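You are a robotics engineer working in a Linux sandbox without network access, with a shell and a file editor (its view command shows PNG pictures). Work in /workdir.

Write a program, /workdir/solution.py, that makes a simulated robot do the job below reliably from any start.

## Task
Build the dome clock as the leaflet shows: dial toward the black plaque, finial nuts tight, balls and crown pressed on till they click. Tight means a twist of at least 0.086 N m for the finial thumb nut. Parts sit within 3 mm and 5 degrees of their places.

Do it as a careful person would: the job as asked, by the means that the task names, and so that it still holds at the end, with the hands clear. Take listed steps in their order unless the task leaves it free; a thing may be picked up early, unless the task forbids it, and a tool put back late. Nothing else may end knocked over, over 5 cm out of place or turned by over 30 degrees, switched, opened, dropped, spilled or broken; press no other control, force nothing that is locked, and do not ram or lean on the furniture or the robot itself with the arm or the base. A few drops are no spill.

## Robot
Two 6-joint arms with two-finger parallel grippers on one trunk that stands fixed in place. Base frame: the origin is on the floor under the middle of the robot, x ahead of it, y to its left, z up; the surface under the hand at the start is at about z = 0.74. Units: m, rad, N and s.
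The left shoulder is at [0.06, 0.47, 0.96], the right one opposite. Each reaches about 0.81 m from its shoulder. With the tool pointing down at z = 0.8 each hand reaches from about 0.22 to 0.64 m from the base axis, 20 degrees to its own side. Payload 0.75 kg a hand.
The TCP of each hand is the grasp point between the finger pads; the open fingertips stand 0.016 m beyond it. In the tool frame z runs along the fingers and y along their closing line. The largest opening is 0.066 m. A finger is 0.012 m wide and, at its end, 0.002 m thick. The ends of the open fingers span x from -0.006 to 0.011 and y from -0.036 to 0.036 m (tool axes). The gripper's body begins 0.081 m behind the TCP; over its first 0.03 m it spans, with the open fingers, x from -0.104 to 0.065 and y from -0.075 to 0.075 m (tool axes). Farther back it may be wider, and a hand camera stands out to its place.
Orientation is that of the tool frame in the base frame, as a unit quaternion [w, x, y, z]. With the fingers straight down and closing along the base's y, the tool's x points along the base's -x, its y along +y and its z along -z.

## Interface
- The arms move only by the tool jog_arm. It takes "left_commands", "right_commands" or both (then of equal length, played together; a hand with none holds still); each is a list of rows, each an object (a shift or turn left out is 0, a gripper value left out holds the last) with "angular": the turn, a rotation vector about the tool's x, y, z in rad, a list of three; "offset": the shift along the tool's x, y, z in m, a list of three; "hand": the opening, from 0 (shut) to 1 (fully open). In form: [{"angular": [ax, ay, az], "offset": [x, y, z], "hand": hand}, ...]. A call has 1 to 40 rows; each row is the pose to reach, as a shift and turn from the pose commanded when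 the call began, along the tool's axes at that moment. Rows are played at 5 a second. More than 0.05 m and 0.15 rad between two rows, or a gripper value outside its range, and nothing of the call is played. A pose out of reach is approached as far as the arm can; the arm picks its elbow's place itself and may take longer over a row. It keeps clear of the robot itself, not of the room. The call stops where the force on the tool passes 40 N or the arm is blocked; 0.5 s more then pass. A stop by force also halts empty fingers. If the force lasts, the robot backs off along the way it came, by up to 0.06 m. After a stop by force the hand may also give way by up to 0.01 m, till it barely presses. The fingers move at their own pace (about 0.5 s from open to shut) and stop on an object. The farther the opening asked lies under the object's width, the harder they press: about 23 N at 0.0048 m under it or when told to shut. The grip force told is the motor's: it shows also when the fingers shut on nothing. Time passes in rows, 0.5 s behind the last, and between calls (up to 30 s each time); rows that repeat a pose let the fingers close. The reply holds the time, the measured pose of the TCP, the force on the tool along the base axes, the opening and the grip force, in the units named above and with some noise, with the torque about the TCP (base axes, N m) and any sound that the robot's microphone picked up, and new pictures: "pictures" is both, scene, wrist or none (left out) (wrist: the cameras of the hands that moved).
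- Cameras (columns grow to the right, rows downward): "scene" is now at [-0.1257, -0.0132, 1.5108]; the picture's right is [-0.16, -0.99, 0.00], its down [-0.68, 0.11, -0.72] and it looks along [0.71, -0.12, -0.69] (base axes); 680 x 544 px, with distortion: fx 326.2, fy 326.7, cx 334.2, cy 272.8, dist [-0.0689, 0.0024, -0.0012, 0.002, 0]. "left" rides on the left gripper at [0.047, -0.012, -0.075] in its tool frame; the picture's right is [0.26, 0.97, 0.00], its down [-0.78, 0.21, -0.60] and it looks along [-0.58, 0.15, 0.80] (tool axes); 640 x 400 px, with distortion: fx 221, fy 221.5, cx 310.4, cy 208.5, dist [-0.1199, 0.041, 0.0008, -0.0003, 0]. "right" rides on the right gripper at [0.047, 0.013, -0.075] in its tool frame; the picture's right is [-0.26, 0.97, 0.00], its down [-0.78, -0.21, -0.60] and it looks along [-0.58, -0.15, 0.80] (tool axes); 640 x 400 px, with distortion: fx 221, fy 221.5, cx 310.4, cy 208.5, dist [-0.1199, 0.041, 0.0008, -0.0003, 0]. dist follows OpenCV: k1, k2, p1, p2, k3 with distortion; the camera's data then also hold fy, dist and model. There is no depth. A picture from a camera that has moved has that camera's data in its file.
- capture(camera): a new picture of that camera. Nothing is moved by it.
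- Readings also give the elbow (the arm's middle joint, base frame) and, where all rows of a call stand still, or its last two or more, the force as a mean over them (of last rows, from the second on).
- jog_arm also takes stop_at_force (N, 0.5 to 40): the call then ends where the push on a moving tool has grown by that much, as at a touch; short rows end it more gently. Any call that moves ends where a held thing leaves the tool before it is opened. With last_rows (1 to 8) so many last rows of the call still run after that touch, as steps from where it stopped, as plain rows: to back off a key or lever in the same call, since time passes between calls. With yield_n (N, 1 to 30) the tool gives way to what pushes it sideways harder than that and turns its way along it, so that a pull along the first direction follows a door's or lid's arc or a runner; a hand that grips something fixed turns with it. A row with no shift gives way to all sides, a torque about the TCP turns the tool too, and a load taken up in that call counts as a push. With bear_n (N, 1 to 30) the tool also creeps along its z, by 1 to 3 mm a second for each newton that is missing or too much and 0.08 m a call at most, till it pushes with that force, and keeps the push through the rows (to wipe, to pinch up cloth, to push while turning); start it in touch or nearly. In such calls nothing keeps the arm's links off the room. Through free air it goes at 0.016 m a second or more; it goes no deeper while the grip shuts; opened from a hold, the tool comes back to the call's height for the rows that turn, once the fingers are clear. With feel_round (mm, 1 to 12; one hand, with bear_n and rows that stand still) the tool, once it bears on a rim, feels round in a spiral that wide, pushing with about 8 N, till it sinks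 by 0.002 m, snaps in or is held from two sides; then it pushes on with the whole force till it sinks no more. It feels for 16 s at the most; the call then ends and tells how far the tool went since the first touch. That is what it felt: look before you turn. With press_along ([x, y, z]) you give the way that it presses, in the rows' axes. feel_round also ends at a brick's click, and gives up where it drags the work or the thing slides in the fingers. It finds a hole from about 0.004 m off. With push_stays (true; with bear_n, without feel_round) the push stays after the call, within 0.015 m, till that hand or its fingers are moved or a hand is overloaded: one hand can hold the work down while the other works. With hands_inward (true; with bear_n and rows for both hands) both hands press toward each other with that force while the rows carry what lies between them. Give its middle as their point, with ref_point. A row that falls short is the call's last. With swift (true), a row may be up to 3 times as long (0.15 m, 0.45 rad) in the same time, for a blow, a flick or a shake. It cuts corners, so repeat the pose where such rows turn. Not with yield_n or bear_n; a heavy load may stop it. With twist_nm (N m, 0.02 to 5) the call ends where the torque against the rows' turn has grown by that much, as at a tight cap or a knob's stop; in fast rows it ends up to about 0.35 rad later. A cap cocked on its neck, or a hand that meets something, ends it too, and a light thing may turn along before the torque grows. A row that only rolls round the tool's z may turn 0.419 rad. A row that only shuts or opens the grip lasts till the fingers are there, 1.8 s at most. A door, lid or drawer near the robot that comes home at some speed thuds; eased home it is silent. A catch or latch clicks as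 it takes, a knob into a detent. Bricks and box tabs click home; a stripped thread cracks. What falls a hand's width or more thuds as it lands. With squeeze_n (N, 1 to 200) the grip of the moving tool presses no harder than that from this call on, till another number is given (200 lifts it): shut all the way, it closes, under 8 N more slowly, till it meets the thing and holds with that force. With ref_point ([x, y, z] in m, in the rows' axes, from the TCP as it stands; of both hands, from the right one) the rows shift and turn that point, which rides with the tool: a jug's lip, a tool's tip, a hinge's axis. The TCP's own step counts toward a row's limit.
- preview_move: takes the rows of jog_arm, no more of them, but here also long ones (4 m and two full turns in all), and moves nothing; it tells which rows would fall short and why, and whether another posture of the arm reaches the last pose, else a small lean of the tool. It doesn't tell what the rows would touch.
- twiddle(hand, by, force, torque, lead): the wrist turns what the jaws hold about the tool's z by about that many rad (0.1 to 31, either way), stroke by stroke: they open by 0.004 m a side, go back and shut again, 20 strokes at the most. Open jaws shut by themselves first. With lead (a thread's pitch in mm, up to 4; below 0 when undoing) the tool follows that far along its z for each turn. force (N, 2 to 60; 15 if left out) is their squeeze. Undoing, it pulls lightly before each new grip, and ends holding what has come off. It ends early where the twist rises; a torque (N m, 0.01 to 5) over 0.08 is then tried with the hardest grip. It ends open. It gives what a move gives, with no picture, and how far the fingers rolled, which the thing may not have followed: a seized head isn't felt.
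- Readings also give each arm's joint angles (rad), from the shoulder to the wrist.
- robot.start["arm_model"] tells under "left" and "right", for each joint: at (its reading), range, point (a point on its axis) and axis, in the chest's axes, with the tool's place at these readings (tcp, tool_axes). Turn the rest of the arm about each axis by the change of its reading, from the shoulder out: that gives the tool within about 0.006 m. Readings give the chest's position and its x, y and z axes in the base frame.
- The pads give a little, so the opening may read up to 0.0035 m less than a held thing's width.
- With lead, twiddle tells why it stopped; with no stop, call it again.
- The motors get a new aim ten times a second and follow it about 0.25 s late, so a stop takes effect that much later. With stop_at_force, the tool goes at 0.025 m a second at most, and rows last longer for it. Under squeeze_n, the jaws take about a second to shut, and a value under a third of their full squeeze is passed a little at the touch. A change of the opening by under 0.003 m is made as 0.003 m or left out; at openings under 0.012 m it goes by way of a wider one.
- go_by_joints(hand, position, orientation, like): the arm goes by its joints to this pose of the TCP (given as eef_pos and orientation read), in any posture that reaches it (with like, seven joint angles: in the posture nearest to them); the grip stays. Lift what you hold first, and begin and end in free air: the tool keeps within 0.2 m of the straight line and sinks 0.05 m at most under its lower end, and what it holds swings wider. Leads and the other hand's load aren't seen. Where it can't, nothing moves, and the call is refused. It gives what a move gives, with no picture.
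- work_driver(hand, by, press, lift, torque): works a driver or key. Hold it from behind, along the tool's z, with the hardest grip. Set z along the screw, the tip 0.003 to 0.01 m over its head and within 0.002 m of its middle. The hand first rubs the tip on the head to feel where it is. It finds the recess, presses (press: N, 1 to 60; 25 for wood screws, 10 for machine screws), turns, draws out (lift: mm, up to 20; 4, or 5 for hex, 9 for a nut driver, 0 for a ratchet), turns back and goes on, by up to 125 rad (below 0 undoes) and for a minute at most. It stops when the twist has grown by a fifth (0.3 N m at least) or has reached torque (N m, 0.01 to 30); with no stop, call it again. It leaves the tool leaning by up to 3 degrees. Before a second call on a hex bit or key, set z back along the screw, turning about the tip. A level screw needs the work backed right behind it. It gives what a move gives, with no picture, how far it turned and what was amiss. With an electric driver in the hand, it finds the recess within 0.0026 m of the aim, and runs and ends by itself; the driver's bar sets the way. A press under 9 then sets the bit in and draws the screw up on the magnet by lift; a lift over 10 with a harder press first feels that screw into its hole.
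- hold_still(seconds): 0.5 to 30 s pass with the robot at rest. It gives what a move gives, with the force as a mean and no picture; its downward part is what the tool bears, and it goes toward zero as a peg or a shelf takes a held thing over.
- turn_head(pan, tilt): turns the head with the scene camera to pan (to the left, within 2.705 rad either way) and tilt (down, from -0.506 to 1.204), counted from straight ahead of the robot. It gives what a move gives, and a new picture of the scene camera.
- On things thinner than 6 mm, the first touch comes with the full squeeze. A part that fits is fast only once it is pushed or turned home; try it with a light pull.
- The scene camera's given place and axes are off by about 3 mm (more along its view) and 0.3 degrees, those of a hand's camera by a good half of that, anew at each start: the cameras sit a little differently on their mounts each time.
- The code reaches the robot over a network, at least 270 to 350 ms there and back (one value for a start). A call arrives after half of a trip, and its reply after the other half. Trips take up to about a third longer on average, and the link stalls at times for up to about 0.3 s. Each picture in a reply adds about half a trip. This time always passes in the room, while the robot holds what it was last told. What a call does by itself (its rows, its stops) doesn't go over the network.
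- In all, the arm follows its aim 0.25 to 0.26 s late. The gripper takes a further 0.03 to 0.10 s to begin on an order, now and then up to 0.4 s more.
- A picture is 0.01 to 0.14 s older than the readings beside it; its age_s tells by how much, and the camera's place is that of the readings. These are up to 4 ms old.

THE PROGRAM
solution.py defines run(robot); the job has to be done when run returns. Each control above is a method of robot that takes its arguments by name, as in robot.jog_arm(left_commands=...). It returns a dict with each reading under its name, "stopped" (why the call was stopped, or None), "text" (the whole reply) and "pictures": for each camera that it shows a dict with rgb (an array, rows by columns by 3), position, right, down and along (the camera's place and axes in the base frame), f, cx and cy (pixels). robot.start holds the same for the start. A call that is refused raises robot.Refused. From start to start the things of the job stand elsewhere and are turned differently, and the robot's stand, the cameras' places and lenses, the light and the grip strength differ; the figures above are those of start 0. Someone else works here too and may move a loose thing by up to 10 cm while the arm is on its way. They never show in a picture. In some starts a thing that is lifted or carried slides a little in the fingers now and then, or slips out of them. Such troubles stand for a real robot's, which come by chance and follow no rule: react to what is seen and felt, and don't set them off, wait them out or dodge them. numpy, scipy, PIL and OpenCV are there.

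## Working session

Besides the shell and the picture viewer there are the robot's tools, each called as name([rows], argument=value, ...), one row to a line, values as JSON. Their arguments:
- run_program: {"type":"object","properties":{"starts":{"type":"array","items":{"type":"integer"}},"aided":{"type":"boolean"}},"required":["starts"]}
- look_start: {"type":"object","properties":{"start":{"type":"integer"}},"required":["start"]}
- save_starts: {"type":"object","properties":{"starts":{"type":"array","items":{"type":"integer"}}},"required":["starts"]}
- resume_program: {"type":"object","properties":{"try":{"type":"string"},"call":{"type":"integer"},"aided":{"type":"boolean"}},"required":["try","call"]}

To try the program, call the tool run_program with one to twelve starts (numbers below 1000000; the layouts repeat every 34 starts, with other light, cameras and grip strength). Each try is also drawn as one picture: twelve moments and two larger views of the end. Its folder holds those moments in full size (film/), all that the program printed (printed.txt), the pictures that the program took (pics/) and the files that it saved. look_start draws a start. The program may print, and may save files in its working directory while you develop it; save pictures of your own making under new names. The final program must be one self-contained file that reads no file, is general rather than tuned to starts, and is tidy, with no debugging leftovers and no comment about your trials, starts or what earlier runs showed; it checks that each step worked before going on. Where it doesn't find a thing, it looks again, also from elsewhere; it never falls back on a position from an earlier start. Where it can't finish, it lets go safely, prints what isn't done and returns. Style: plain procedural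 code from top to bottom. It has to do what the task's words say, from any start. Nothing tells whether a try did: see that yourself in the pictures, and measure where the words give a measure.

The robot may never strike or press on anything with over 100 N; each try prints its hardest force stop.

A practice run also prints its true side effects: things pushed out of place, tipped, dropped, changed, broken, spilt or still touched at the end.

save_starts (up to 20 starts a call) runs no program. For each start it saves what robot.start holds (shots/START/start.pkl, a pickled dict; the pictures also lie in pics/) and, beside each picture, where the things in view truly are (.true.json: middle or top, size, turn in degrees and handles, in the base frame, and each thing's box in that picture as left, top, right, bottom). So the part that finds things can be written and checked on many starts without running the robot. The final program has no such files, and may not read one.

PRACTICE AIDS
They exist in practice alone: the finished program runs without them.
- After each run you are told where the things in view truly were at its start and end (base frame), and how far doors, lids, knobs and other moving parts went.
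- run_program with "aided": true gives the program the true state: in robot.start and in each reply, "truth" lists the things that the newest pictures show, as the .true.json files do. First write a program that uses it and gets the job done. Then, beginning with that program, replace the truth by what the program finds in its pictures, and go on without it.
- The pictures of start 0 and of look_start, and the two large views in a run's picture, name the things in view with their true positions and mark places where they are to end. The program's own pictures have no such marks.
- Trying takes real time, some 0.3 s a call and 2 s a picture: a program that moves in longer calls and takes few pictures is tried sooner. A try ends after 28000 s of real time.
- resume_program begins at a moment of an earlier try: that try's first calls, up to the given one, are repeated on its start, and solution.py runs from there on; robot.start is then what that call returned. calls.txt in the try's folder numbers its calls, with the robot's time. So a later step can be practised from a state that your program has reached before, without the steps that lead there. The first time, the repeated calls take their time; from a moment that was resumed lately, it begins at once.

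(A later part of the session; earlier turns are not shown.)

```bash
cd /workdir; cat src/h_grips.py; cat src/m_run.py; cat dev/H.py
```

```text
# ---------------------------------------------------------------- choosing a grip

SPOKES = 24
SPOKE = 2 * np.pi / SPOKES
LIFT = 0.08
LEANS = np.array([-40, -30, -15, 0, 15, 30, 40, 50, 60])
STEEPEST = {"base": 60, "pendulum": 60, "dome": 60}  # how far the tool may lean on these (degrees); 50 on the rest
# The tool's headings, in spokes from the thing's own x, or from its axis where it lies. The fingers close level.
EVERY, ALONG, ACROSS = range(SPOKES), (0, 12), (6, 18)
SKEW = (1, 2, 3, 9, 10, 11, 13, 14, 15, 21, 22, 23)  # these hold a thing only roughly, to move it on the table
# Where things may be pinched: the headings, the point, how far beyond the TCP that lies, the width there (mm), a cost.
PINCHES = {
    "base": [(EVERY, (0, 0, 35), 10, 17.4, 0),  # by the socket, or by the socket and a rod
             (ACROSS, (-21.15, 0, 35), 10, 59.7, 0), (ACROSS, (21.15, 0, 35), 10, 59.7, 0)],
    "pendulum": [(EVERY, (0, 0, 55), 6, 10.7, 0)],
    "ball": [(EVERY, (0, 0, 8.8), 10, 19.6, 0)],
    "pillar": [(EVERY, (0, 0, 60), 6, 15.5, 0)],
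    "platform": [(ALONG, (0, 0, 1.5), 9, 27.4, 0), (ALONG, (0, 0, 1.2), 16, 27.4, 2),  # by its edges, or by a pin
                 (EVERY, (-14, 0, 10), 11.5, 5, 6), (EVERY, (14, 0, 10), 11.5, 5, 6)],
    "nut": [(EVERY, (0, 0, 9.5), 10.5, 15, 0)],
    "movement": [(ACROSS, (0, 0, 44), 6, 47.5, 0), (ALONG, (0, -2.2, 44), 6, 31.2, 4),  # sides, dial and back, or boss
                 (EVERY, (0, 0, 68), 11, 14.4, 6)],
    "crown": [(EVERY, (0, 0, 20), 10.2, 16, 0)],
    "dome": [(EVERY, (0, 0, 214), 7, 23.5, 0)],
}
LYING_PINCHES = {
    "pendulum": [(ALONG, (0, 0, 55), 10, 10.7, 0), (SKEW, (0, 0, 55), 10, 10.7, 5),
                 (ALONG, (0, 0, 6), 11, 7.2, 3), (SKEW, (0, 0, 6), 11, 7.2, 6)],
    "pillar": [(ALONG, (0, 0, 60), 10, 14.3, 0), (ALONG, (0, 0, 35), 10, 13, 1.5), (SKEW, (0, 0, 35), 10, 13, 5)],
    "nut": [(ALONG, (0, 0, 9.5), 10.5, 15, 0), (ACROSS, (0, 0, 14), 10.5, 28, 2), (SKEW, (0, 0, 7), 10.5, 15, 5)],
    "movement": [(ALONG, (0, 0, 44), 6, 47.5, 0), (SKEW, (0, 0, 36), 6, 47.5, 5), (EVERY, (0, -16, 35.5), 14, 61.5, 2)],
    "crown": [(ALONG, (0, 0, 20), 10.2, 16, 0), (ACROSS, (0, 0, 17), 10.2, 34, 2), (SKEW, (0, 0, 20), 10.2, 16, 5)],
}


def upright(pose):
    return tilt_of(pose) < 0.2


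def lying(pose):
    return tilt_of(pose) > 1


def heading_of(pose):
    """Where a thing's axis points if it lies or leans, else where its own x points."""
    return yaw_of(pose) if upright(pose) else float(np.arctan2(pose[1, 2], pose[0, 2]))


def tool_rot(heading, lean):
    """With a lean above 0 the tool points along the heading, the camera beneath it."""
    return rot_z(heading) @ rot_y(-lean) @ FLIP[:3, :3]


def grips_on(kind, pose):
    """The grips that could take the thing where it is. Where the pendulum has tipped onto its arms, they tip with it."""
    grips, tipped = [], kind == "pendulum" and not upright(pose) and not lying(pose)
    frame = pose[:3, :3] if tipped else rot_z(heading_of(pose))
    for spokes, point, depth, width, cost in LYING_PINCHES[kind] if lying(pose) and kind != "ball" else PINCHES[kind]:
        spare = 15 * (spokes is SKEW)
        hold = {"widths": np.array([width - 3, width + 3 + spare]) * MM, "rough": spokes is SKEW,
                "opening": min(WIDEST, (width + 13 + spare + 9 * tipped) * MM)}
        for lean, spoke in product(LEANS[LEANS <= STEEPEST.get(kind, 50)] * DEG, spokes):
            rot = frame @ tool_rot(spoke * SPOKE, lean)
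            pad = MM * np.array([4.7 + 1.5 * np.sin(lean), 0, depth + 2 * abs(np.sin(lean))])
            if kind == "nut" and upright(pose) and lean == 0:
                pad[0] = 1 * MM  # near the axis that the wrist rolls about
            on_flat = 6 * (np.sin(tilt_of(pose)) * np.sin(spoke * SPOKE)) ** 2 * (kind == "ball")
            tool = pose_of(carry(pose, MM * np.array(point)) - rot @ pad, rot)
            grips.append(dict(hold, grip=inverse(pose) @ tool, pad=pad, cost=cost + on_flat))
    return grips


def all_round(pose, count=SPOKES):
    """The pose turned about the vertical through its origin, in so many steps."""
    return [twisted(pose, np.r_[0, 0, 0, 0, 0, k * 2 * np.pi / count]) for k in range(count)]


def station(hand, tool, rise):
    """A place of the tool that is reached from so far straight above, with the cost of its postures."""
    path = joints_along(hand, (shifted(tool, share * rise * UP) for share in (0, 0.15, 0.4, 0.7, 1)))
    cost = np.inf
    if path and not any(hand == other and gap(tool, barred) < 0.03 and norm(twist_between(tool, barred)[3:]) < 0.4
                        for other, barred in ROOM["barred"]):
        cost = 0.5 * strain(path[0]) + 0.3 * strain(path[-1]) + 0.5 * tilt_of(tool @ FLIP) ** 2
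        cost += 0.4 * max(0.0, 1.6 - path[0][2])  # a stretched arm is unsteady
    return {"hand": hand, "tool": tool, "rise": rise, "path": path, "cost": cost, "crowding": None}


def crowding(place, opening, cloud, own=None):
    """What it costs that things stand near the hand on its way down to a station."""
    if place["crowding"] is None:
        room = 1.0
        for q in place["path"]:
            room = min(room, clearance(place["hand"], q, opening, cloud, limit=0.012))
            if room < 0.001 or (own is not None and clearance(place["hand"], q, opening, own, limit=0.002) < 0.001):
                room = 0.0
                break
        place["room"] = room
        place["crowding"] = np.inf if room < 0.001 else 3 * (1 - room / 0.012) ** 3
    return place["crowding"]


def plan_carry(thing, here, goals, drop, steepest=None):
    """The best way to take a thing from 'here' (None: it is in a hand already) and set it at one of the goals, or None.

    It is let down from 'drop' above the goal, the tool leaning by 'steepest' at most.
    """
    kind = thing["kind"]
    if steepest is None:
        steepest = LEANS.max() if here is None else STEEPEST.get(kind, 50)
    lowest = -np.cos((steepest + 4) * DEG)
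    options, goals = [], np.array(goals)
    held = here is None and dict(thing["hold"], grip=inverse(thing["in_hand"]))
    for hand in [thing["where"]] if held else HANDS:
        sets = {}
        for grip in [held] if held else grips_on(kind, here):
            ends = [end for end in goals @ grip["grip"] if end[2, 2] < lowest and (lying(goals[0]) or not grip["rough"])]
            take = {"cost": 0.0, "crowding": 0.0} if held or not ends else station(hand, here @ grip["grip"], LIFT)
            for end in ends if take["cost"] < np.inf else ():
                key = np.floor(end[:3] * [100, 100, 100, 2000] + 0.37).tobytes()
                if key not in sets:
                    sets[key] = station(hand, end, drop)
                options.append((grip["cost"] + take["cost"] + 1.5 * sets[key]["cost"], take, sets[key], grip))
    cloud, own, best = obstacles([thing["name"]]), carry(place_of(thing) if held else here, KINDS[kind]["skin"]).T, {"cost": np.inf}
    for cost, take, put_down, grip in sorted(options, key=lambda option: option[0]):
        if cost >= best["cost"]:
            break
        cost += crowding(take, grip["opening"], cloud, own)
        if cost < best["cost"]:
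            cost += crowding(put_down, grip["opening"] - 0.004, cloud)
        if cost < best["cost"]:
            best = dict(grip, cost=cost, hand=put_down["hand"], take=take, set=put_down,
                        goal=put_down["tool"] @ inverse(grip["grip"]))
    return best if best["cost"] < np.inf else None


def resting(kind, spot, rot=np.eye(3)):
    """The pose of a thing that rests on the table so turned, its middle over the spot."""
    solid = KINDS[kind]["solid"]
    middle = rot @ solid["middle"]
    return pose_of([spot[0] - middle[0], spot[1] - middle[1], TABLE - (np.vstack(solid["corners"]) @ rot[2]).min()], rot)


def all_rests(kind, spot, rot=np.eye(3)):
    return [resting(kind, spot, rot_z(k * SPOKE) @ rot) for k in range(SPOKES)]


def free_spots(thing):
    """Places on the table with room for the thing and a hand, the handiest first."""
    cloud, spots = obstacles([thing["name"]], [ROOM["reserved"]]).T, ROOM["table"]
    footprint = np.linalg.norm(KINDS[thing["kind"]]["hull"]["corners"][:, :2], axis=1).max()
    room = KDTree(cloud[:, :2]).query(spots, distance_upper_bound=0.2)[0] - max(footprint, 0.017)
    tall = KDTree(cloud[cloud[:, 2] > TABLE + 0.05, :2]).query(spots, distance_upper_bound=0.2)[0]
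    reach = np.min([np.linalg.norm(spots - SHOULDER[hand][:2], axis=1) for hand in HANDS], axis=0)
    cost = (np.maximum(0.06 - room, 0) / 0.04) ** 2 + (np.maximum(0.14 - tall, 0) / 0.08) ** 2 + ((reach - 0.43) / 0.15) ** 2
    cost += np.linalg.norm(spots - place_of(thing)[:2, 3], axis=1) + 2 * np.abs(spots[:, 1])
    cost[(room < 0.018) | (ROOM["inside"] < footprint + 0.02)] = np.inf
    chosen = []
    while len(chosen) < 24 and cost.min() < np.inf:
        chosen.append(spots[cost.argmin()])
        cost[np.linalg.norm(spots - chosen[-1], axis=1) < 0.065] = np.inf
    return chosen


def starting_pose(thing):
    return None if thing["where"] in HANDS else place_of(thing)


def plan_stop(thing, onward):
    """The best carry to a place on the table from where 'onward' has a plan, or else to one where it can be stood up."""
    kind, here, lay = thing["kind"], starting_pose(thing), thing["stay"]["pose"]
    spots, standing, as_is = free_spots(thing), np.eye(3), lay[:3, :3]

    def stand_up(pose):
        return plan_carry(thing, pose, all_rests(kind, pose[:2, 3]), LIFT)

    ways = [(standing, onward)] if upright(lay) else [(as_is, onward), (standing, onward), (as_is, stand_up)]
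    for rot, then in ways[:1] if kind == "crown" else ways:
        best = {"total": np.inf}
        for number, spot in enumerate(spots):
            rests = all_rests(kind, spot, rot)
            if best["total"] < 3 + 0.5 * number or not plan_carry(thing, here, rests, LIFT):
                continue
            for group in [rests] if rot is standing and not KINDS[kind]["turns"] else [[rest] for rest in rests[::2]]:
                later = then(group[0])
                first = later and later["cost"] < best["total"] and plan_carry(thing, here, group, LIFT)
                if first and first["cost"] + later["cost"] + 0.1 * number < best["total"]:
                    best = dict(first, total=first["cost"] + later["cost"] + 0.1 * number)
        if best["total"] < np.inf:
            return best
    return None


# ---------------------------------------------------------------- the whole job

ATTEMPTS = 10
TROUBLES = (RuntimeError, LookupError, ValueError)  # a check failed, a thing has gone missing, a fit has no solution


def stand_back():
    """After a mishap, a hand that is down among the things lets go of what isn't its load, and rises clear of them."""
    for hand in HANDS:
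        if not parked(hand):
            ARMS[hand].update(aim=None, trim=np.zeros(6))
            rest(hand)
            if not held_by(hand) and width_now(hand) < 0.05:
                set_opening(hand, width_now(hand) + 0.009)
            for _ in range(6):
                room = clearance(hand, joints_now(hand), width_now(hand), obstacles(), load_of(hand), 0.03)
                low = room < 0.025 or tool_now(hand)[2, 3] < TABLE + 0.07
                if not low or not joints_along(hand, [shifted(tool_now(hand), 0.04 * UP)], joints_now(hand)):
                    break
                rise(hand, 0.04)


def give_up():
    """Sets down what a hand still holds, and takes the arms away."""
    for action in (stand_back, unload, park):
        try:
            action()
        except (*TROUBLES, NOW["robot"].Refused) as trouble:
            print("While giving up:", trouble)


def unload():
    for thing in filter(None, map(held_by, HANDS)):
        shift_aside(thing["name"], lambda pose: {"cost": 0.0})


def carry_out(title, step):
    """Does one step; after a mishap it looks the table over and goes on from where things then are."""
    for attempt in range(ATTEMPTS):
        try:
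            if attempt:
                stand_back()
            if step is not survey and (attempt or missing()):
                if "dome" in THINGS and THINGS["dome"]["where"] in HANDS:
                    unload()
                take_stock()
            step()
            return True
        except (*TROUBLES, NOW["robot"].Refused) as trouble:
            print("At %s: %s." % (title, trouble))
    return False


def run(robot):
    NOW.update(robot=robot, reply=robot.start)
    for hand in HANDS:
        ARMS[hand]["aim"] = read_pose(robot.start, hand)
    for number, (title, step) in enumerate(STEPS):
        if not carry_out(title, step):
            give_up()
            print("Not done:", ", ".join(title for title, _ in STEPS[number:]))
            return
    print("The clock is built.")
"""dev harness: logs every call, keeps replies (pictures included) for later."""
import sys, time, traceback, os
sys.path.insert(0,'/workdir/dev')
from du import *
import S
L={'f':None,'n':0,'replies':[],'tag':'','t0':0,'depth':0}
def say(*a,show=False):
    print(*a,file=L['f'],flush=True)
    if show: print(*a)
def tag(t): L['tag']=t; say('##',t)
def brief(r,h):
    p=S.true_pose(h,read_joints(r,h),read_pose(r,h))
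    return f"{h[0].upper()} {np.round(p[:3,3]*1000,1)} F{r[h+'_wrist_force']} T{r[h+'_wrist_torque']} w{r[h+'_gripper_width']*1000:.1f} g{r[h+'_gripper_force']}"
class Proxy:
    def __init__(s,robot): s.robot=robot; s.start=robot.start; s.Refused=robot.Refused
    def __getattr__(s,control):
        def call(**a):
            try: r=getattr(s.robot,control)(**a)
            except s.robot.Refused as e:
                say('REFUSED',control,str(e)[:150]); L['n']+=L.get('count_refused',0); raise
            L['n']+=1
            h=a.get('hand') or ('left' if 'left_commands' in a else 'right' if 'right_commands' in a else None)
            extra=[l for l in r['text'].split('\n') if l and not l.startswith(('left_','right_','chest','head','time')) and 'joints allow' not in l]
            opts={k:v for k,v in a.items() if not k.endswith('commands') and k not in('hand','position','orientation','like') and v!='none'}
            say(f"{L['n']:4d} {r.get('time',0):6.1f}/{time.time()-L['t0']:.0f} {control[:6]}{len(a.get(str(h)+'_commands',[]))}",brief(r,h) if h and h+'_eef_pos' in r else '',opts or '',r['stopped'] or '',extra or '')
            k=dict(r,tag=L['tag'],n=L['n'],errors={c:e.copy() for c,e in S.ERRORS.items()},args=a); k.pop('text')
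            if r.get('pictures'):
                k['things']={t['name']:(t['kind'],t['where'],S.place_of(t)) for t in S.THINGS.values()}
                k['pictures']={c:dict(p,rgb=cv2.imencode('.jpg',p['rgb'][...,::-1],[cv2.IMWRITE_JPEG_QUALITY,97,cv2.IMWRITE_JPEG_SAMPLING_FACTOR,cv2.IMWRITE_JPEG_SAMPLING_FACTOR_444])[1]) for c,p in r['pictures'].items()}
            L['replies'].append(k); L['time']=r.get('time',L.get('time',0))
            if r.get('truth'): L['truth']=r['truth']
            return r
        return call
def short(x):
    if isinstance(x,dict):
        if 'name' in x: return x['name']
        if 'cost' in x and 'hand' in x:
            t=x.get('take',{}).get('tool'); u=x.get('set',{}).get('tool')
            return f"<{x['hand'][0]} c{x['cost']:.1f}"+''.join(f" lean{tilt_of(p@FLIP)/DEG:.0f}" for p in (t,u) if p is not None)+'>'
        if 'camera' in x: return 'view'+str(x.get('seen',''))
        return 'dict'
    if isinstance(x,np.ndarray): return str(np.round(x[:3,3]*1000,1))+f'y{yaw_of(x)/DEG:.1f}t{tilt_of(x)/DEG:.1f}' if x.shape==(4,4) else str(np.round(x,4)) if x.size<7 else 'arr'
    if isinstance(x,(list,tuple)): return str(list(x)) if all(isinstance(y,str) for y in x) else f'[{len(x)}]'
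    if isinstance(x,float): return f'{x:.4f}'
    return '' if callable(x) else str(x)
def trace(name,after=None,before=True):
    f=getattr(S,name)
    def g(*a,**k):
        if before: say('>',name,*[short(x) for x in a])
        out=f(*a,**k)
        if after: say('<',name,after(out,*a))
        return out
    setattr(S,name,g)
def state(names=None): return '; '.join(f"{t['name']}:{t['where'][0]} {short(place_of(t))}" for t in S.THINGS.values() if names is None or t['name'] in names)
def begin(robot,n=0):
    robot=Proxy(robot)
    L.update(f=open('log.txt','w'),n=n,replies=[],t0=time.time())
    S.NOW.update(robot=robot,reply=robot.start)
    for h in HANDS: S.ARMS[h]['aim']=read_pose(robot.start,h)
    L['replies'].append(dict(robot.start,tag='start',n=n))
    S.print=lambda *a: (say('!!',L['n'],*a,show=True), sys.exc_info()[0] not in (None,RuntimeError) and say(traceback.format_exc()[-600:],show=True))
    for n in ('take','set_down','seat_part','leave','drag','settle_base','tighten','take_stock','stand_back','search','preview','bring'): trace(n)
    trace('sits',lambda o,*a:o,False); trace('dome_is_home',lambda o:f"{o} {short(S.THINGS['dome']['mount'])}",False)
    trace('press_on',lambda o,t,*a:t['clicked']); trace('examine_ball',lambda o,n:state([n])); trace('ball_pose',lambda o,*a:f'{short(o[0])} {o[1]:.2f}',False); trace('examine',lambda o,*a:short(place_of(o)))
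    trace('check_front',lambda o,n:state([n])); trace('front_evidence',lambda o,*a:'%.2f'%o,False)
    trace('notice',lambda o,*a:' '.join(x.replace(' ','') for x in o),False)
    trace('measure_held',lambda o,t,*a:f"{o} {short(t['in_hand'])}",False)
    trace('find',lambda o,n,v:state(n),False); trace('find_turn',lambda o,t,*a:f"{o} {short(place_of(t))}",False)
    trace('refit',lambda o,t,*a:f"{o} {short(place_of(t))}",False); trace('find_rods',lambda o,*a:state(['base']),False)
    trace('let_down',lambda o,h,g,e,s:f"{o} miss {np.round(miss(h,g)*1e3,1)} short {s*1e3:.1f} q3 {joints_now(h)[2]:.2f}"); trace('lower',lambda o,h,g,*a:f"{o} miss {np.round(miss(h,g)*1e3,1)}",False)
    return robot
def end():
    pickle.dump(L['replies'],open('log.pkl','wb')); say('calls %d sim %.0f real %.0f'%(L['n'],L.get('time',0),time.time()-L['t0']),show=True)
STATE=('LOST','THINGS','STAYS','DOUBT','ERRORS','ARMS','ROOM','COLOUR_GAIN')
def checkpoint(name):
    pickle.dump((L['n'],{k:getattr(S,k) for k in STATE}),open(f'ck_{name}.pkl','wb')); say('CHECKPOINT',name,L['n'],'|',state())
def restore(path):
    n,d=pickle.load(open(path,'rb')); L['n']=n
    for k,v in d.items():
        o=getattr(S,k)
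        if isinstance(o,list): o[:]=v
        else: o.clear(); o.update(v)
def guarded(f):
    def run(robot):
        robot=begin(robot)
        try: f(robot)
        except Exception: say(traceback.format_exc()[-700:],show=True)
        finally: end()
    return run
def job(first=0,last=99,attempts=None):
    if attempts: S.ATTEMPTS=attempts
    for k,(title,step) in enumerate(S.STEPS):
        if first<=k<=last:
            tag(title)
            if not S.carry_out(title,step):
                say('FAILED at',title,show=True); checkpoint('fail'); return
            checkpoint(str(k))
def replies(run):
    R=pickle.load(open(glob.glob(f'/workdir/runs/{run}*/log.pkl')[0],'rb'))
    return {r['n']:r for r in R}
def view_at(R,n,cam=None,errors=True):
    r=R[n]; cam=cam or list(r['pictures'])[0]; p=r['pictures'][cam]
    if p['rgb'].ndim<3: p['rgb']=cv2.imdecode(p['rgb'],1)[...,::-1]
    if errors and 'errors' in r:
        for c,e in r['errors'].items(): S.ERRORS[c]=e.copy()
    v=view_of(r,cam); v['n']=n; v['tag']=r['tag']; v['things']=r.get('things'); return v
def ori(az,lean=0): return rot_z(az*DEG)@rot_y(-lean*DEG)@FLIP[:3,:3]
def true(*names):
    for t in L.get('truth',[]):
        if NAMES.get(t['name']) in names: say('   TRUE',t['name'],t['centre'],'yaw',t['yaw'],'tilt',t['tilt'],t['foot_top_z'])
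```

```bash
cd /workdir; cat src/i_finding.py
```

```text
# ---------------------------------------------------------------- finding things in pictures

BOARD_TOP = 0.008
PLATFORM_REST = 0.0195
LEAFLET_LEAN = 0.42  # it leans back by a little more than this share of its height
# The parts in the order in which they are sought; the small ones are told apart together.
GROUPS = [["pillar 1", "pillar 2"], ["platform"], ["movement"], ["pendulum"], ["dome"],
          ["ball 1", "ball 2", "ball 3", "ball 4", "nut 1", "nut 2", "crown"]]
# How each kind may rest: the tilt of its axis and its turn about that (degrees), the count of headings to try,
# and how unlikely that is.
RESTS = {"ball": [(0, 0, 1, 0)], "nut": [(90, 0, 12, 0), (0, 0, 1, 0.12)], "crown": [(90, 0, 12, 0)],
         "pillar": [(0, 0, 1, 0), (90, 0, 18, 0.1)], "pendulum": [(0, 0, 32, 0), (35, 0, 30, 0.05), (111, 0, 24, 0.1)],
         "platform": [(0, 0, 24, 0)], "movement": [(0, 0, 16, 0), (90, -90, 16, 0.05), (90, 90, 16, 0.05)],
         "dome": [(0, 0, 1, 0)]}
CLOSE = 0.001  # a view is a close one where its pixels are smaller than this
BALL_RADIUS, BALL_CENTRE = 0.0103, 0.0084
BALL_TILTS = (0, 51, 71, 101, 124, 153, 180)  # at these a ball lies still
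CIRCLE = np.c_[np.cos(np.arange(48) * np.pi / 24), np.sin(np.arange(48) * np.pi / 24)]
# Points on the base's plaque and on the movement's dial: neither is brass, and both face their own -y.
FRONTS = {"base": box_piece((-9, -3, 3, 9), (-76.3,), (11.5, 13)), "movement": box_piece((-16, -8, 8, 16), (-18.4,), (24, 47))}


def largest_blob(mask):
    labels, _ = ndimage.label(ndimage.binary_opening(mask > 0.5, iterations=2))
    sizes = np.bincount(labels.ravel(), minlength=2)
    return np.argwhere(labels == 1 + sizes[1:].argmax())[:, ::-1]


def map_room(view):
    """Finds the table top and the leaflet that stands on it in the head's picture."""
    top = largest_blob(view["table"])
    if len(top) < 5000:
        raise RuntimeError("the table is not in sight")
    edges = ConvexHull(points_at_height(view, top, TABLE)[:, :2]).equations
    grid = np.stack(np.meshgrid(np.arange(0.1, 0.9, 0.01), np.arange(-0.8, 0.8, 0.01)), -1).reshape(-1, 2)
    below = points_at_height(view, np.stack(np.meshgrid(*map(np.arange, view["table"].shape[::-1])), -1), TABLE)
    room, shown = [-(points[..., :2] @ edges[:, :2].T + edges[:, 2]).max(-1) for points in (grid, below)]
    shown = shown > 0.01
    sides = edges[edges[:, 0] > -0.8]
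    sought = np.minimum(-(grid @ sides[:, :2].T + sides[:, 2]).max(-1), np.minimum(room + 0.09, grid[:, 0] - 0.13))
    labels, _ = ndimage.label(view["rgb"].min(2) > 1.25 * np.median(sample(view["rgb"], top[None, ::20])[..., 1]))
    sheet = shown & (labels == 1 + np.bincount(labels[shown], minlength=2)[1:].argmax())
    paper = largest_blob(ndimage.binary_closing(sheet, iterations=6))
    if len(paper) > 500:
        foot = np.array([(x, paper[paper[:, 0] == x, 1].max()) for x in np.unique(paper[:, 0])])
        foot = level = points_at_height(view, foot, TABLE)[:, :2]
        for limit in (0.04, 0.015, 0.006):
            slope, front = np.polyfit(level[:, 1], level[:, 0], 1)
            level = foot[foot[:, 0] < front + slope * foot[:, 1] + limit]
        wall = grid[(np.abs(grid[:, 0] - front - slope * grid[:, 1] - 0.05) < 0.055)
                    & (grid[:, 1] > level[:, 1].min() - 0.02) & (grid[:, 1] < level[:, 1].max() + 0.02)]
        rising = np.r_[LEAFLET_LEAN * unit(np.array([1, -slope])), 1]
        ROOM["leaflet"] = np.array([[x, y, TABLE] + height * rising for x, y in wall[::2] for height in np.arange(0, 0.29, 0.02)])
        ROOM["stand"] = body_of(ROOM["leaflet"])
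        sheet = cv2.fillConvexPoly(np.zeros_like(view["covered"]), cv2.convexHull(paper.astype(np.int32)), 1)
        shown &= sheet == 0
        behind = sample(sheet, pixels_of(view, np.c_[grid, np.full(len(grid), TABLE)])[None])[0] > 0
        before = np.where(behind, 0, KDTree(wall).query(grid)[0])
        room, sought = np.minimum(room, before), np.minimum(sought, before + 0.01)
    near = np.min([np.linalg.norm(grid - SHOULDER[hand][:2], axis=1) for hand in HANDS], axis=0) < 0.78
    free = near & (room > 0.001)
    ROOM.update(table=grid[free], inside=room[free], sought=grid[near & (sought > 0.025)], shown=shown)


def find_wood(view):
    """Finds the board and the crown's block in the head's picture, by their colour and sizes."""
    wood = ndimage.binary_closing(view["wood"] * ROOM["shown"], iterations=2)
    for name, height, least, turn in (("board", BOARD_TOP, 1000, 0.06), ("block", 0.015, 60, 0.3)):
        blob = largest_blob(wood)
        if name not in THINGS and len(blob) > least:
            (x, y), (long, wide), angle = cv2.minAreaRect(points_at_height(view, blob, TABLE + height)[:, :2].astype(np.float32))
            put(name, pose_of([x, y, TABLE], rot_z((angle + 90 * (wide > long)) * DEG)), doubt_of(0.008, turn))
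        if name in THINGS:
            grown = place_of(THINGS[name]) @ np.diag([1.2, 1.2, 1.2, 1])
            wood &= paint(view, KINDS[name]["solid"], grown, np.zeros_like(view["covered"])) == 0


def find_disc(view):
    """Finds the base in the head's picture as the largest patch of brass; how it is turned stays open."""
    blob = largest_blob(view["brass"] * ROOM["shown"])
    if len(blob) < 400:
        raise RuntimeError("the base is not in sight")
    middle = np.median(points_at_height(view, blob, TABLE + 0.02), axis=0)
    turn = place_of(THINGS["base"])[:3, :3] if "base" in THINGS else None
    put_disc(pose_of([middle[0], middle[1], TABLE], turn), 0.015)


def find_rods(views, within):
    """Turns the base, by 'within' at most, so that its rods stand where the views show thin pale tips."""
    base, yaws = place_of(THINGS["base"]), np.arange(-within, within, DEG)
    tips = np.array([carry(spun(base, yaw), box_piece((-ROD, ROD), (0,), (ROD_TOP - 10, ROD_TOP - 4))) for yaw in yaws])
    for view in views:
        locate(view)
        blue = view["rgb"][..., 2]
        view["thin"] = np.clip(cv2.GaussianBlur(blue - cv2.morphologyEx(blue, cv2.MORPH_OPEN, np.ones((9, 9))), (0, 0), 1.5), 0, 30)
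    THINGS["base"]["stay"]["sightings"] = []
    put("base", spun(base, yaws[votes(views, tips, "thin")[0].sum(1).argmax()]), doubt_of(0.002, 0.04))
    for view in views:
        notice(view, ["base"])


def support(kind, spots):
    """How high above the table a thing rests at these spots."""
    if "board" not in THINGS:
        return np.zeros(spots.shape[:-1])
    board = place_of(THINGS["board"])
    local = np.abs((spots - board[:2, 3]) @ board[:2, :2])
    return (local < [0.115, 0.085]).all(-1) * (PLATFORM_REST if kind == "platform" else BOARD_TOP)


def brass_spots(views, kind, count):
    """The places where most views agree on brass at the height of such a thing's middle."""
    low, high = ROOM["sought"].min(0) - 0.02, ROOM["sought"].max(0) + 0.02
    grid = np.stack(np.meshgrid(*[np.arange(a, b, 0.003) for a, b in zip(low, high)]), -1)
    height = {"pendulum": 0.016, "nut": 0.008, "crown": 0.008}.get(kind, outer_body(kind)["middle"][2])
    shown, seen = votes(views, np.dstack([grid, TABLE + height + support(kind, grid)]))
    share = ndimage.gaussian_filter(shown / (seen + 0.3), {"pendulum": 4, "platform": 5, "movement": 4}.get(kind, 1.5))
    peaks = (share == ndimage.maximum_filter(share, 7)) & (share > 0.2)
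    spots = grid[peaks][np.argsort(-share[peaks])]
    beside = np.linalg.norm(spots - place_of(THINGS["base"])[:2, 3], axis=1) > BASE_RADIUS
    return spots[beside & (KDTree(ROOM["sought"]).query(spots)[0] < 0.01)][:count]


def coarseness(view, point, radius=0.0):
    """The size of a pixel at the point; infinite unless it is in sight, with what lies within the radius."""
    points = point + radius * np.array([[0, 0, 0], [1, 0, 0], [-1, 0, 0], [0, 1, 0], [0, -1, 0]])
    return norm(point - view["pose"][:3, 3]) / view["focal"][0] if in_sight(view, pixels_of(view, points)).all() else np.inf


def likeness(views, kind, pose):
    """How well such a thing at about this pose explains the nearest views, and where they would have it."""
    body, stuff = KINDS[kind]["features"][0]
    sizes = np.array([coarseness(view, carry(pose, body["middle"])) for view in views])
    total, weights, place = 0.0, 1e-9, 1e-9 * pose[:3, 3]
    for k in np.argsort(sizes)[:min(4, np.isfinite(sizes).sum())]:
        score, moved = match(views[k], body, stuff, pose, 0.006 + 0.2 * body["radius"])
        total, weights, place = total + score / sizes[k], weights + 1 / sizes[k], place + moved[:3, 3] / sizes[k]
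    return total / (weights + 50), pose_of(place / weights, pose[:3, :3])


def rests_at(views, kind, spot):
    """The ways in which such a thing may rest at the spot, each with its score, the likeliest first."""
    options = []
    for tilt, turn, count, odd in RESTS[kind]:
        for k in range(count if tilt else count // max(KINDS[kind]["turns"], 1)):
            rot = rot_z(k * 2 * np.pi / count) @ rot_y(tilt * DEG) @ rot_z(turn * DEG)
            score, pose = likeness(views, kind, shifted(resting(kind, spot, rot), support(kind, spot) * UP))
            options.append((score - odd, pose))
    return sorted(options, key=lambda option: -option[0])


def edge_fit(view, kind, pose):
    """The share of the outline that a close view bears out once a resting thing is fitted from this pose, and the fit."""
    features = KINDS[kind]["features"]
    spread = doubt_of(0.002, 0.2 if KINDS[kind]["turns"] or not upright(pose) else 0.002)
    found = fit(view, features, pose, spread, (8, 6, 4, 3, 2))
    plain = fit(view, [(body, "any") for body, _ in features], found["pose"], spread / 3, (3, 2))
    return (found["share"] + plain["share"]) / 2, found["pose"]


def likeliest(views, kind, spot):
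    """The score and pose of the best way for such a thing to rest at the spot; a small one's edges count too."""
    options = rests_at(views, kind, spot)
    sizes = [coarseness(view, carry(options[0][1], outer_body(kind)["middle"]), 0.018) for view in views]
    if min(sizes) > CLOSE or kind not in map(kind_named, GROUPS[-1]):
        return options[0]
    fits = [(score, *edge_fit(views[np.argmin(sizes)], kind, pose)) for score, pose in options[:6]]
    return max(((score + share - 0.6, pose) for score, share, pose in fits), key=lambda option: option[0])


def put_at_rest(name, pose, shift, turn):
    """Notes a thing on the table; the turn of a round one that stands upright doesn't matter."""
    return put(name, pose, doubt_of(shift, turn if KINDS[kind_named(name)]["turns"] or not upright(pose) else 0.002))


def find(names, views):
    """Seeks the named things among the brass that nothing else accounts for, and that no other kind explains better."""
    kinds = [kind_named(name) for name in names]
    rivals = {kind_named(name) for group in GROUPS if names[0] in group for name in group}
    for name in set(names) & set(THINGS):
        THINGS.pop(name)["stay"]["sightings"] = []
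    for view in views:
        locate(view)
    clear = [without_others(view, glass=True) for view in views]
    spots = brass_spots(clear, kinds[0], 2 * len(names) + 6)
    rests = {kind: [likeliest(clear, kind, spot) for spot in spots] for kind in rivals}
    scores = {kind: np.array([score for score, _ in rests[kind]]) for kind in rivals}
    best = np.max(list(scores.values()), axis=0)
    table = np.array([scores[kind] - 2 * np.maximum(best - scores[kind] - 0.12, 0) for kind in kinds])
    for row, column in zip(*linear_sum_assignment(table, maximize=True)):
        if table[row, column] > 0.4:
            put_at_rest(names[row], rests[kinds[row]][column][1], 0.004, 0.25)
    for view in views:
        notice(view, names)


def refit(thing, view):
    """Fits the likeliest ways of resting to the edges in a close view, and keeps the best. False if none suits."""
    name, kind, was, best = thing["name"], thing["kind"], place_of(thing), (0.0, None)
    clear = without_others(view, name)
    for bonus, pose in [(0.1, was)] + [(0.0, pose) for _, pose in rests_at([clear], kind, middle_of(thing)[:2])[:6]]:
        share, pose = edge_fit(clear, kind, pose)
        best = max(best, (share + likeness([clear], kind, pose)[0] + bonus, pose), key=lambda option: option[0])
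    if best[0] < 1.05:
        return False
    if np.abs(twist_between(was, best[1])[3:]).max() > 0.05 or gap(was, best[1]) > 0.002:
        thing["stay"]["sightings"] = []
        put_at_rest(name, best[1], 0.002, 0.05)
    elif name in view["seen"]:
        return True
    return bool(notice(view, [name]))


def find_turn(thing, first, views, within):
    """Finds how a part on the base is turned and tilted, by fits from many guesses round the first."""
    rocks = thing["kind"] == "pendulum"
    spread = doubt_of(0.0007, 0.05, 0.04 if rocks else 0.003, 0.0004)

    def best_at(yaws):
        options = []
        for yaw, *tilt in product(yaws, *[(-0.06, 0, 0.06) if rocks else (0,)] * 2):
            guess = twisted(pose_of(first[:3, 3], rot_z(yaw)), np.r_[0, 0, 0, tilt, 0])
            found = fit(views[0], thing["features"], guess, spread, (4, 3, 2))
            counts = [fit(view, thing["features"], found["pose"], spread / 4, (2,))["count"] for view in views[1:]]
            options.append((found["count"] + sum(counts), found["pose"]))
        return max(options, key=lambda option: option[0])

    for view in views:
        locate(view)
    count, pose = best_at(yaw_of(first) + np.arange(-within, within + DEG, 4 * DEG))
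    if rocks and len(views) > 1 and 0 < len(riders(thing["name"])) < 4:
        # Its arms are all alike, so only the balls show whether it has spun farther.
        farther = best_at(sorted(yaw_of(pose) + np.array([-0.5, 0.5, 1]) * np.pi, key=lambda yaw: abs(wrap(yaw - yaw_of(first)))))
        if farther[0] > 1.15 * count:
            pose = farther[1]
    features, where = thing["features"], thing["where"]
    put(thing["name"], pose, spread / [1, 1, 1, 2, 2, 2]).update(features=features, where=where)
    return sum(thing["name"] in notice(view, [thing["name"]]) for view in views)


def front_evidence(thing, views):
    """Above 0 if the views show the plaque or the dial where the thing's pose has it, below 0 if they show it opposite."""
    evidence = 0.0
    for sign, pose in ((1, place_of(thing)), (-1, spun(place_of(thing), np.pi))):
        points = carry(pose, FRONTS[thing["kind"]])
        for view in views:
            facing = -unit(view["pose"][:3, 3] - points[0]) @ pose[:3, 1]
            blueness, seen = votes([without_others(view, thing["name"])], points[None], "blueness")
            if facing > 0.3 and seen.all():
                sharp = min(1.5, 0.001 / coarseness(view, points[0]))
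                evidence += sign * facing * sharp * np.clip((np.median(blueness) - 0.53) / 0.15, -1.5, 1.5)
    return evidence


def square_to(directions):
    """Two directions that are square to each of these, and to one another."""
    first = unit(np.cross(directions, [0.6, 0.48, 0.64]))
    return np.stack([first, np.cross(directions, first)], -2)


def ball_rim(view, centre):
    """Where the view has a ball's centre, the ways from there to its outline, and how far that lies outside a sphere's."""
    for reach in (8, 5, 4):
        out = CIRCLE @ square_to(unit(view["pose"][:3, 3] - centre))
        pixels = pixels_of(view, centre + BALL_RADIUS * out)
        slope = (pixels_of(view, centre + (BALL_RADIUS + MM) * out) - pixels) / MM
        offsets, found = edge_offsets(view, pixels, unit(slope), "brass", reach)
        if found.sum() < len(CIRCLE) / 2:
            return None
        offsets, out, step = (offsets / np.linalg.norm(slope, axis=1))[found], out[found], np.zeros(4)
        slopes = np.c_[out, np.ones(len(out))]
        for width in (0.002, 0.001, 0.0005, 0.0004):
            weighted = slopes.T / (1 + ((offsets - slopes @ step) / width) ** 2) ** 2
            step = np.linalg.solve(weighted @ slopes + np.diag([0.1, 0.1, 0.1, 3]), weighted @ offsets)
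        centre = centre + step[:3]
    return centre, out, offsets - slopes @ step


def flat_evidence(view, flats, centre, out, offsets):
    """For each way that a ball's flat may face: does the outline show a cut there, and the picture a dark hole?"""
    beyond = np.arccos(BALL_CENTRE / BALL_RADIUS) - np.arccos(np.clip(flats @ out.T, -1, 1))
    cut = BALL_RADIUS * (np.cos(np.maximum(beyond, 0)) - 1)
    by_outline = (np.log1p((offsets / 0.0005) ** 2) - np.log1p(((offsets - cut) / 0.0005) ** 2)).sum(1) / 25
    middles, ring = centre + BALL_CENTRE * flats[:, None], MM * CIRCLE[::3] @ square_to(flats)
    hole, face = pixels_of(view, middles + np.hstack([0.8 * ring, 1.9 * ring])), pixels_of(view, middles + 4.6 * ring)
    light = np.log(view["rgb"][..., 0] + 12)
    dark = np.percentile(sample(light, face), 20, axis=1) - np.percentile(sample(light, hole), 20, axis=1)
    facing = (unit(view["pose"][:3, 3] - middles[:, 0]) * flats).sum(1) * in_sight(view, face).all(1)
    return by_outline + 2 * np.clip((facing - 0.25) / 0.3, 0, 1) * (np.clip(dark, -0.05, 0.5) - 0.15)


def ball_pose(views, centre):
    """How a ball at about this centre lies by these views, and by what margin; None if fewer than three show it."""
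    rots = np.array([rot_z(heading) @ rot_y(tilt * DEG) for tilt in BALL_TILTS
                     for heading in np.arange(0, 360 if tilt else 1, 5) * DEG])
    rims = [(view, rim) for view in views for rim in [ball_rim(view, centre)] if rim]
    if len(rims) < 3:
        return None, 0.0
    squares = [square_to(unit(rim[0] - view["pose"][:3, 3])) for view, rim in rims]
    centre = np.linalg.lstsq(np.vstack(squares), np.hstack([square @ rim[0] for square, (_, rim) in zip(squares, rims)]),
                             rcond=None)[0]
    floor = TABLE + support("ball", centre[:2])
    scores = sum(flat_evidence(view, -rots[:, :, 2], *rim) for view, rim in rims)
    scores[0] += np.clip((floor + 0.00915 - centre[2]) / 0.004, -0.3, 0.25)  # on its flat a ball stands lower
    best = scores.argmax()
    centre[2] = floor + (BALL_RADIUS if best else BALL_CENTRE)
    others = rots[:, :, 2] @ rots[best, :, 2] < np.cos(35 * DEG)
    return pose_of(centre - BALL_CENTRE * rots[best, :, 2], rots[best]), scores[best] - scores[others].max()


def turn_about(thing):
    """Takes a thing's front to be where its back was thought to be; what it carries stays where it is."""
    for rider in riders(thing["name"]):
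        rider["mount"] = spun(np.eye(4), np.pi) @ rider["mount"]
    put(thing["name"], spun(place_of(thing), np.pi), doubt_of(0.002, 0.03))
```

```bash
cd /workdir; cat src/j_looking.py
```

```text
# ---------------------------------------------------------------- going to look

# Poses of the left hand (the right one mirrors them) from which its camera overlooks the table: x, y, heading, lean.
OVERLOOKS = ((0.36, 0.38, 0, -15), (0.45, 0.42, -90, 0), (0.40, 0.20, -30, -15), (0.40, 0.12, 30, 0))


def take_in(view):
    """Measures what the view shows, and forgets the loose things that it shows to be gone."""
    view["seen"] = notice(view)
    for thing in list(THINGS.values()):
        if thing["where"] == "loose" and thing["name"] not in view["seen"] and gone(thing, view):
            if thing["name"] == "base":
                raise RuntimeError("the base is no longer where it was")
            lose(thing)
    return view


def look(hand):
    return take_in(picture(hand))


def look_for(thing, hand):
    """Takes a picture with the hand, and tells whether it shows the thing, or None if it shows too little of its place.

    A thing that may have toppled is fitted afresh.
    """
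    view = look(hand)
    if thing["name"] not in THINGS or thing["where"] != "loose":
        return thing["name"] in THINGS
    seen = thing["name"] in view["seen"]
    if coarseness(view, middle_of(thing), 0.018) == np.inf:
        return seen or None
    if thing["kind"] not in RESTS or seen and thing["kind"] in ("ball", "platform", "movement", "dome"):
        return seen
    return refit(thing, view) or seen


def park():
    for hand in HANDS:
        travel(hand, PARKED)


def overview():
    park()
    return view_of(order("turn_head", pan=0.0, tilt=0.85), "scene")


def open_wide(hand):
    if not held_by(hand) and width_now(hand) < WIDEST - 0.004:
        set_opening(hand, WIDEST)


def high_views():
    views = []
    for hand in HANDS:
        side = -MIRROR[hand]
        for x, y, heading, lean in () if held_by(hand) else OVERLOOKS:
            tool = pose_of([x, side * y, TABLE + 0.29], tool_rot(side * heading * DEG, lean * DEG))
            views.append(look_from(hand, true_joints(hand, tool)))
    return views


def blocked(point, eye, cloud):
    """True if something stands between the eye and the point's neighbourhood."""
    line, cloud = unit(eye - point), cloud.T - point
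    along = cloud @ line
    near = (along > 0.07) & (along < norm(eye - point))
    return bool((np.linalg.norm(cloud[near] - along[near, None] * line, axis=1) < 0.012).any())


def viewpoint(point, distance, earlier=(), hands=HANDS, side=None, low=False):
    """A hand and its joint angles for a picture of the point from about so far, or None.

    The picture is to be unlike the earlier views, to look along the line 'side' either way if that is given,
    and to be taken from low down if that is asked for.
    """
    options, cloud = [], obstacles()
    sights = [unit(point - view["pose"][:3, 3]) for view in earlier]
    for hand in hands:
        here, busy = joints_now(hand), bool(held_by(hand))
        for lean, heading, more in product((-30, -10, 10, 30, 45), range(0, 360, 20), (0, 0.05, 0.12)):
            rot = tool_rot(heading * DEG, lean * DEG)
            tool = pose_of(point - (distance + more) * rot[:, 2], rot)
            q, sight = true_joints(hand, tool), unit(point - carry(tool, MOUNT[hand][:3, 3]))
            if strain(q) < 2:
                cost = strain(q) + 15 * more + 0.1 * norm(q - here) + (-3 * sight[2] if low else 0.2 * abs(lean - 5) * DEG) + 3 * busy
                cost += sum(2 * np.exp(-(norm(sight - other) / 0.6) ** 2) for other in sights)
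                options.append((cost + (0 if side is None else 4 * (1 - abs(sight @ side))), hand, q))
    best = (np.inf, None)
    for cost, hand, q in sorted(options, key=lambda option: option[0]):
        if cost < best[0] and clearance(hand, q, WIDEST, cloud, load_of(hand), 0.03) > 0.02:
            eye = carry(true_tool(hand, q), MOUNT[hand][:3, 3])
            best = min(best, (cost + 3 * blocked(point, eye, cloud), (hand, q)), key=lambda option: option[0])
    return best[1]


def look_from(hand, q):
    open_wide(hand)
    travel(hand, q)
    return picture(hand)


def look_at(point, distance, earlier=(), side=None):
    place = viewpoint(point, distance, earlier, HANDS, side)
    if not place:
        raise RuntimeError("no hand can get a look there")
    return look_from(*place)


def missing():
    return [names for names in ([name for name in group if name not in THINGS] for group in GROUPS) if names]


def vague(name, views, limit):
    clear = (without_others(view, name, glass=True) for view in views)
    return name in THINGS and not any(coarseness(view, middle_of(THINGS[name]), 0.018) < limit for view in clear)


def confirm(names, views):
    """Adds views from close by till they bear out where the named parts were found; what stays vague is dropped."""
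    first = len(views)
    for _ in range(3):
        count = len(views)
        for name in names:
            if vague(name, views, CLOSE):
                views += close_views([middle_of(THINGS[name])], 0.07, 1, views[first:])
        if len(views) == count:
            break
        find(names, views)
    for name in names:
        if name in THINGS and min(coarseness(view, middle_of(THINGS[name])) for view in views) > 1.5 * CLOSE:
            del THINGS[name]


def close_views(points, distance, count, earlier=()):
    """So many views of each of the points, as far as the hands can get them, unlike the earlier ones from near by."""
    views = []
    for point in np.array(points):
        for _ in range(count):
            near = [view for view in [*earlier, *views] if norm(view["pose"][:3, 3] - point) < distance + 0.16]
            place = viewpoint(point, distance, near)
            if place:
                views.append(take_in(look_from(*place)))
    return views


def blind_spots(views):
    """A few places in the midst of those parts of the table that the views hide or show too coarsely."""
    spots, sharpness, chosen = np.c_[ROOM["sought"], np.full(len(ROOM["sought"]), TABLE + 0.008)], 0, []
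    for view in views:
        clear = without_others(view, glass=True)
        pixel = np.linalg.norm(spots - view["pose"][:3, 3], axis=1) / view["focal"][0]
        sharpness += in_sight(clear, pixels_of(clear, spots)) * (0.004 / pixel) ** 2
    free = KDTree(obstacles()[:2].T).query(spots[:, :2], distance_upper_bound=0.02)[0] > 0.008
    spots = spots[(sharpness < 1) & free]
    while len(spots) > 3 and len(chosen) < 4:
        chosen.append(spots[KDTree(spots).query_ball_point(spots, 0.08, return_length=True).argmax()])
        spots = spots[np.linalg.norm(spots - chosen[-1], axis=1) > 0.1]
    return chosen


def more_views(stage, views):
    """Further views in the search for the missing parts, ever farther afield."""
    if stage == 0:
        return []
    if stage == 1:
        return close_views([carry(LOST[name], outer_body(kind_named(name))["middle"])
                            for names in missing() for name in names if name in LOST], 0.17, 3)
    if stage == 2:
        return close_views(blind_spots(views), 0.15, 2)
    if stage == 3:
        return [take_in(view) for view in high_views()]
    return close_views([[x, y, TABLE] for x in (0.28, 0.55) for y in (-0.45, -0.15, 0.15, 0.45)], 0.2, 1)


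def search(views):
    """Finds the missing parts: in these views, else round where they were last, else anywhere on the table."""
    for stage in range(5):
        if stage == 3 and any(name not in THINGS for name in GROUPS[-1]):
            for thing in [THINGS[name] for name in GROUPS[-1] if name in THINGS and THINGS[name]["where"] == "loose"]:
                lose(thing)  # one small part may have been taken for another
        count = len(views)
        views += more_views(stage, views)
        sought = missing() if stage == 0 or len(views) > count else []
        for names in sought:
            find(names, views)
        for names in sought:
            confirm(names, views)
        if ["movement"] in sought and "movement" in THINGS and upright(place_of(THINGS["movement"])):
            check_front("movement")
        if not missing():
            return


def survey():
    """Finds everything on the table, and with that the errors of the arms and cameras."""
    for hand in HANDS:
        play(hand, [shifted(aim_of(hand), max(0.01, TABLE + 0.32 - aim_of(hand)[2, 3]) * UP)])
    views = [overview()]
    map_room(views[0])
    find_disc(views[0])
    find_wood(views[0])
    views += high_views()
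    for view in views:
        notice(view)
    find_rods(views, np.pi / 2)
    search(views)
    if "board" in THINGS and "platform" in THINGS:
        if carry(inverse(place_of(THINGS["board"])), middle_of(THINGS["platform"]))[1] < 0:
            turn_about(THINGS["board"])


def take_stock():
    """Looks the table over again after something was lost or moved."""
    view = overview()
    if "base" not in notice(view) or gone(THINGS["base"], view):
        find_disc(view)
        notice(view, ["base"])
    take_in(view)
    find_wood(view)
    if built("pendulum") and not built("dome") or not turn_known():
        settle_base(60 * DEG)
    search([view])


def settle_base(within):
    """Measures the base from several sides. It may have turned by 'within', which its rods show, or the platform on them."""
    put_disc(place_of(THINGS["base"]), 0.006)
    views, free = [], [hand for hand in HANDS if not held_by(hand)]
    for hand in sorted(free * 2, key=lambda hand: (parked(hand), hand)):
        place = viewpoint(middle_of(THINGS["base"]) + 0.03 * UP, 0.13, views, [hand])
        if place:
            views.append(look_from(*place))
    if not any(["base" in take_in(view)["seen"] for view in views]):
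        raise RuntimeError("the base is not where it was expected")
    if built("platform"):
        examine_top(within)
    else:
        find_rods(views, within)


def check_front(name):
    """Makes sure, from the side, which way the plaque or the dial faces. False if that can't be made out."""
    thing, views = THINGS[name], []
    for count in range(4):
        views.append(take_in(look_at(middle_of(thing), 0.13, views, side=place_of(thing)[:3, 1])))
        if name not in THINGS:
            raise RuntimeError("the %s is not where it was" % name)
        evidence = front_evidence(thing, views)
        if abs(evidence) > (0.8 if count < 3 else 0.3):
            if evidence < 0:
                turn_about(thing)
            return True
    return False


def examine_ball(name):
    """Looks at a loose ball from low down on several sides, till it is clear where its flat with the hole is."""
    views, pose = [], None
    for _ in range(8):
        centre = carry(place_of(THINGS[name]), BALL_CENTRE * UP)
        place = viewpoint(centre, 0.045, views, low=True)
        if not place:
            break
        view = look_from(*place)
        view["seen"] = notice(view, [other for other in THINGS if other != name])
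        if gone(THINGS[name], view):
            break
        views.append(without_others(view, name, glass=True))
        for view in views:
            view["pose"] = camera_pose(view)
        pose, margin = ball_pose(views, centre)
        if margin > 0.18:
            break
    if pose is None:
        lose(THINGS[name])
        raise RuntimeError("the ball is not where it was")
    THINGS[name]["stay"]["sightings"] = []
    put_at_rest(name, pose, 0.001, 0.05)
    for view in views:
        notice(view, [name])


def examine(name, within):
    """Measures a part on the base from two sides, or more at need; it may have turned by 'within'."""
    was, views = place_of(watch("base", doubt_of(0.002, 0.03))), []
    thing = watch(name, doubt_of(0.001))
    pose = place_of(thing)
    for count in range(4):
        views.append(look_at(carry(pose, thing["features"][0][0]["middle"]), 0.075, views))
        notice(views[-1], ["base"])
        slid = (place_of(THINGS["base"])[:3, 3] - was[:3, 3]) * [1, 1, 0]
        if count and find_turn(thing, shifted(pose, slid), views[::-1], within) >= 2:
            return thing
    fasten(thing, "base", place_of(THINGS["base"]) @ inverse(was) @ pose)
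    raise RuntimeError("the %s doesn't show on the base as it should" % name)


def examine_top(within):
    """The platform, or the movement on it, shows how the base stands, also once the nuts hide the rods."""
    top, base = THINGS["movement" if built("movement") else "platform"], THINGS["base"]
    turn = yaw_of(place_of(top)) - yaw_of(place_of(base))
    pose = place_of(examine(top["name"], within))
    put("base", pose_of(place_of(base)[:3, 3], rot_z(yaw_of(pose) - turn)), doubt_of(0.001, 0.01))
    fasten(top, "base", pose)


def sits(thing, heights=(0.0,)):
    """True if a close view shows the small part where it was put on the clock, or one of these heights above that."""
    views, features = [], [(outer_body(thing["kind"]), "any")]
    for _ in range(3):
        views.append(look_at(middle_of(thing), 0.07, views))
        poses = [shifted(place_of(thing), height * UP) for height in heights]
        if any(fit(views[-1], features, pose, doubt_of(0.001, 0.002, 0.01, 0.001), (3, 2, 2))["share"] > 0.6 for pose in poses):
            return True
    return False
```

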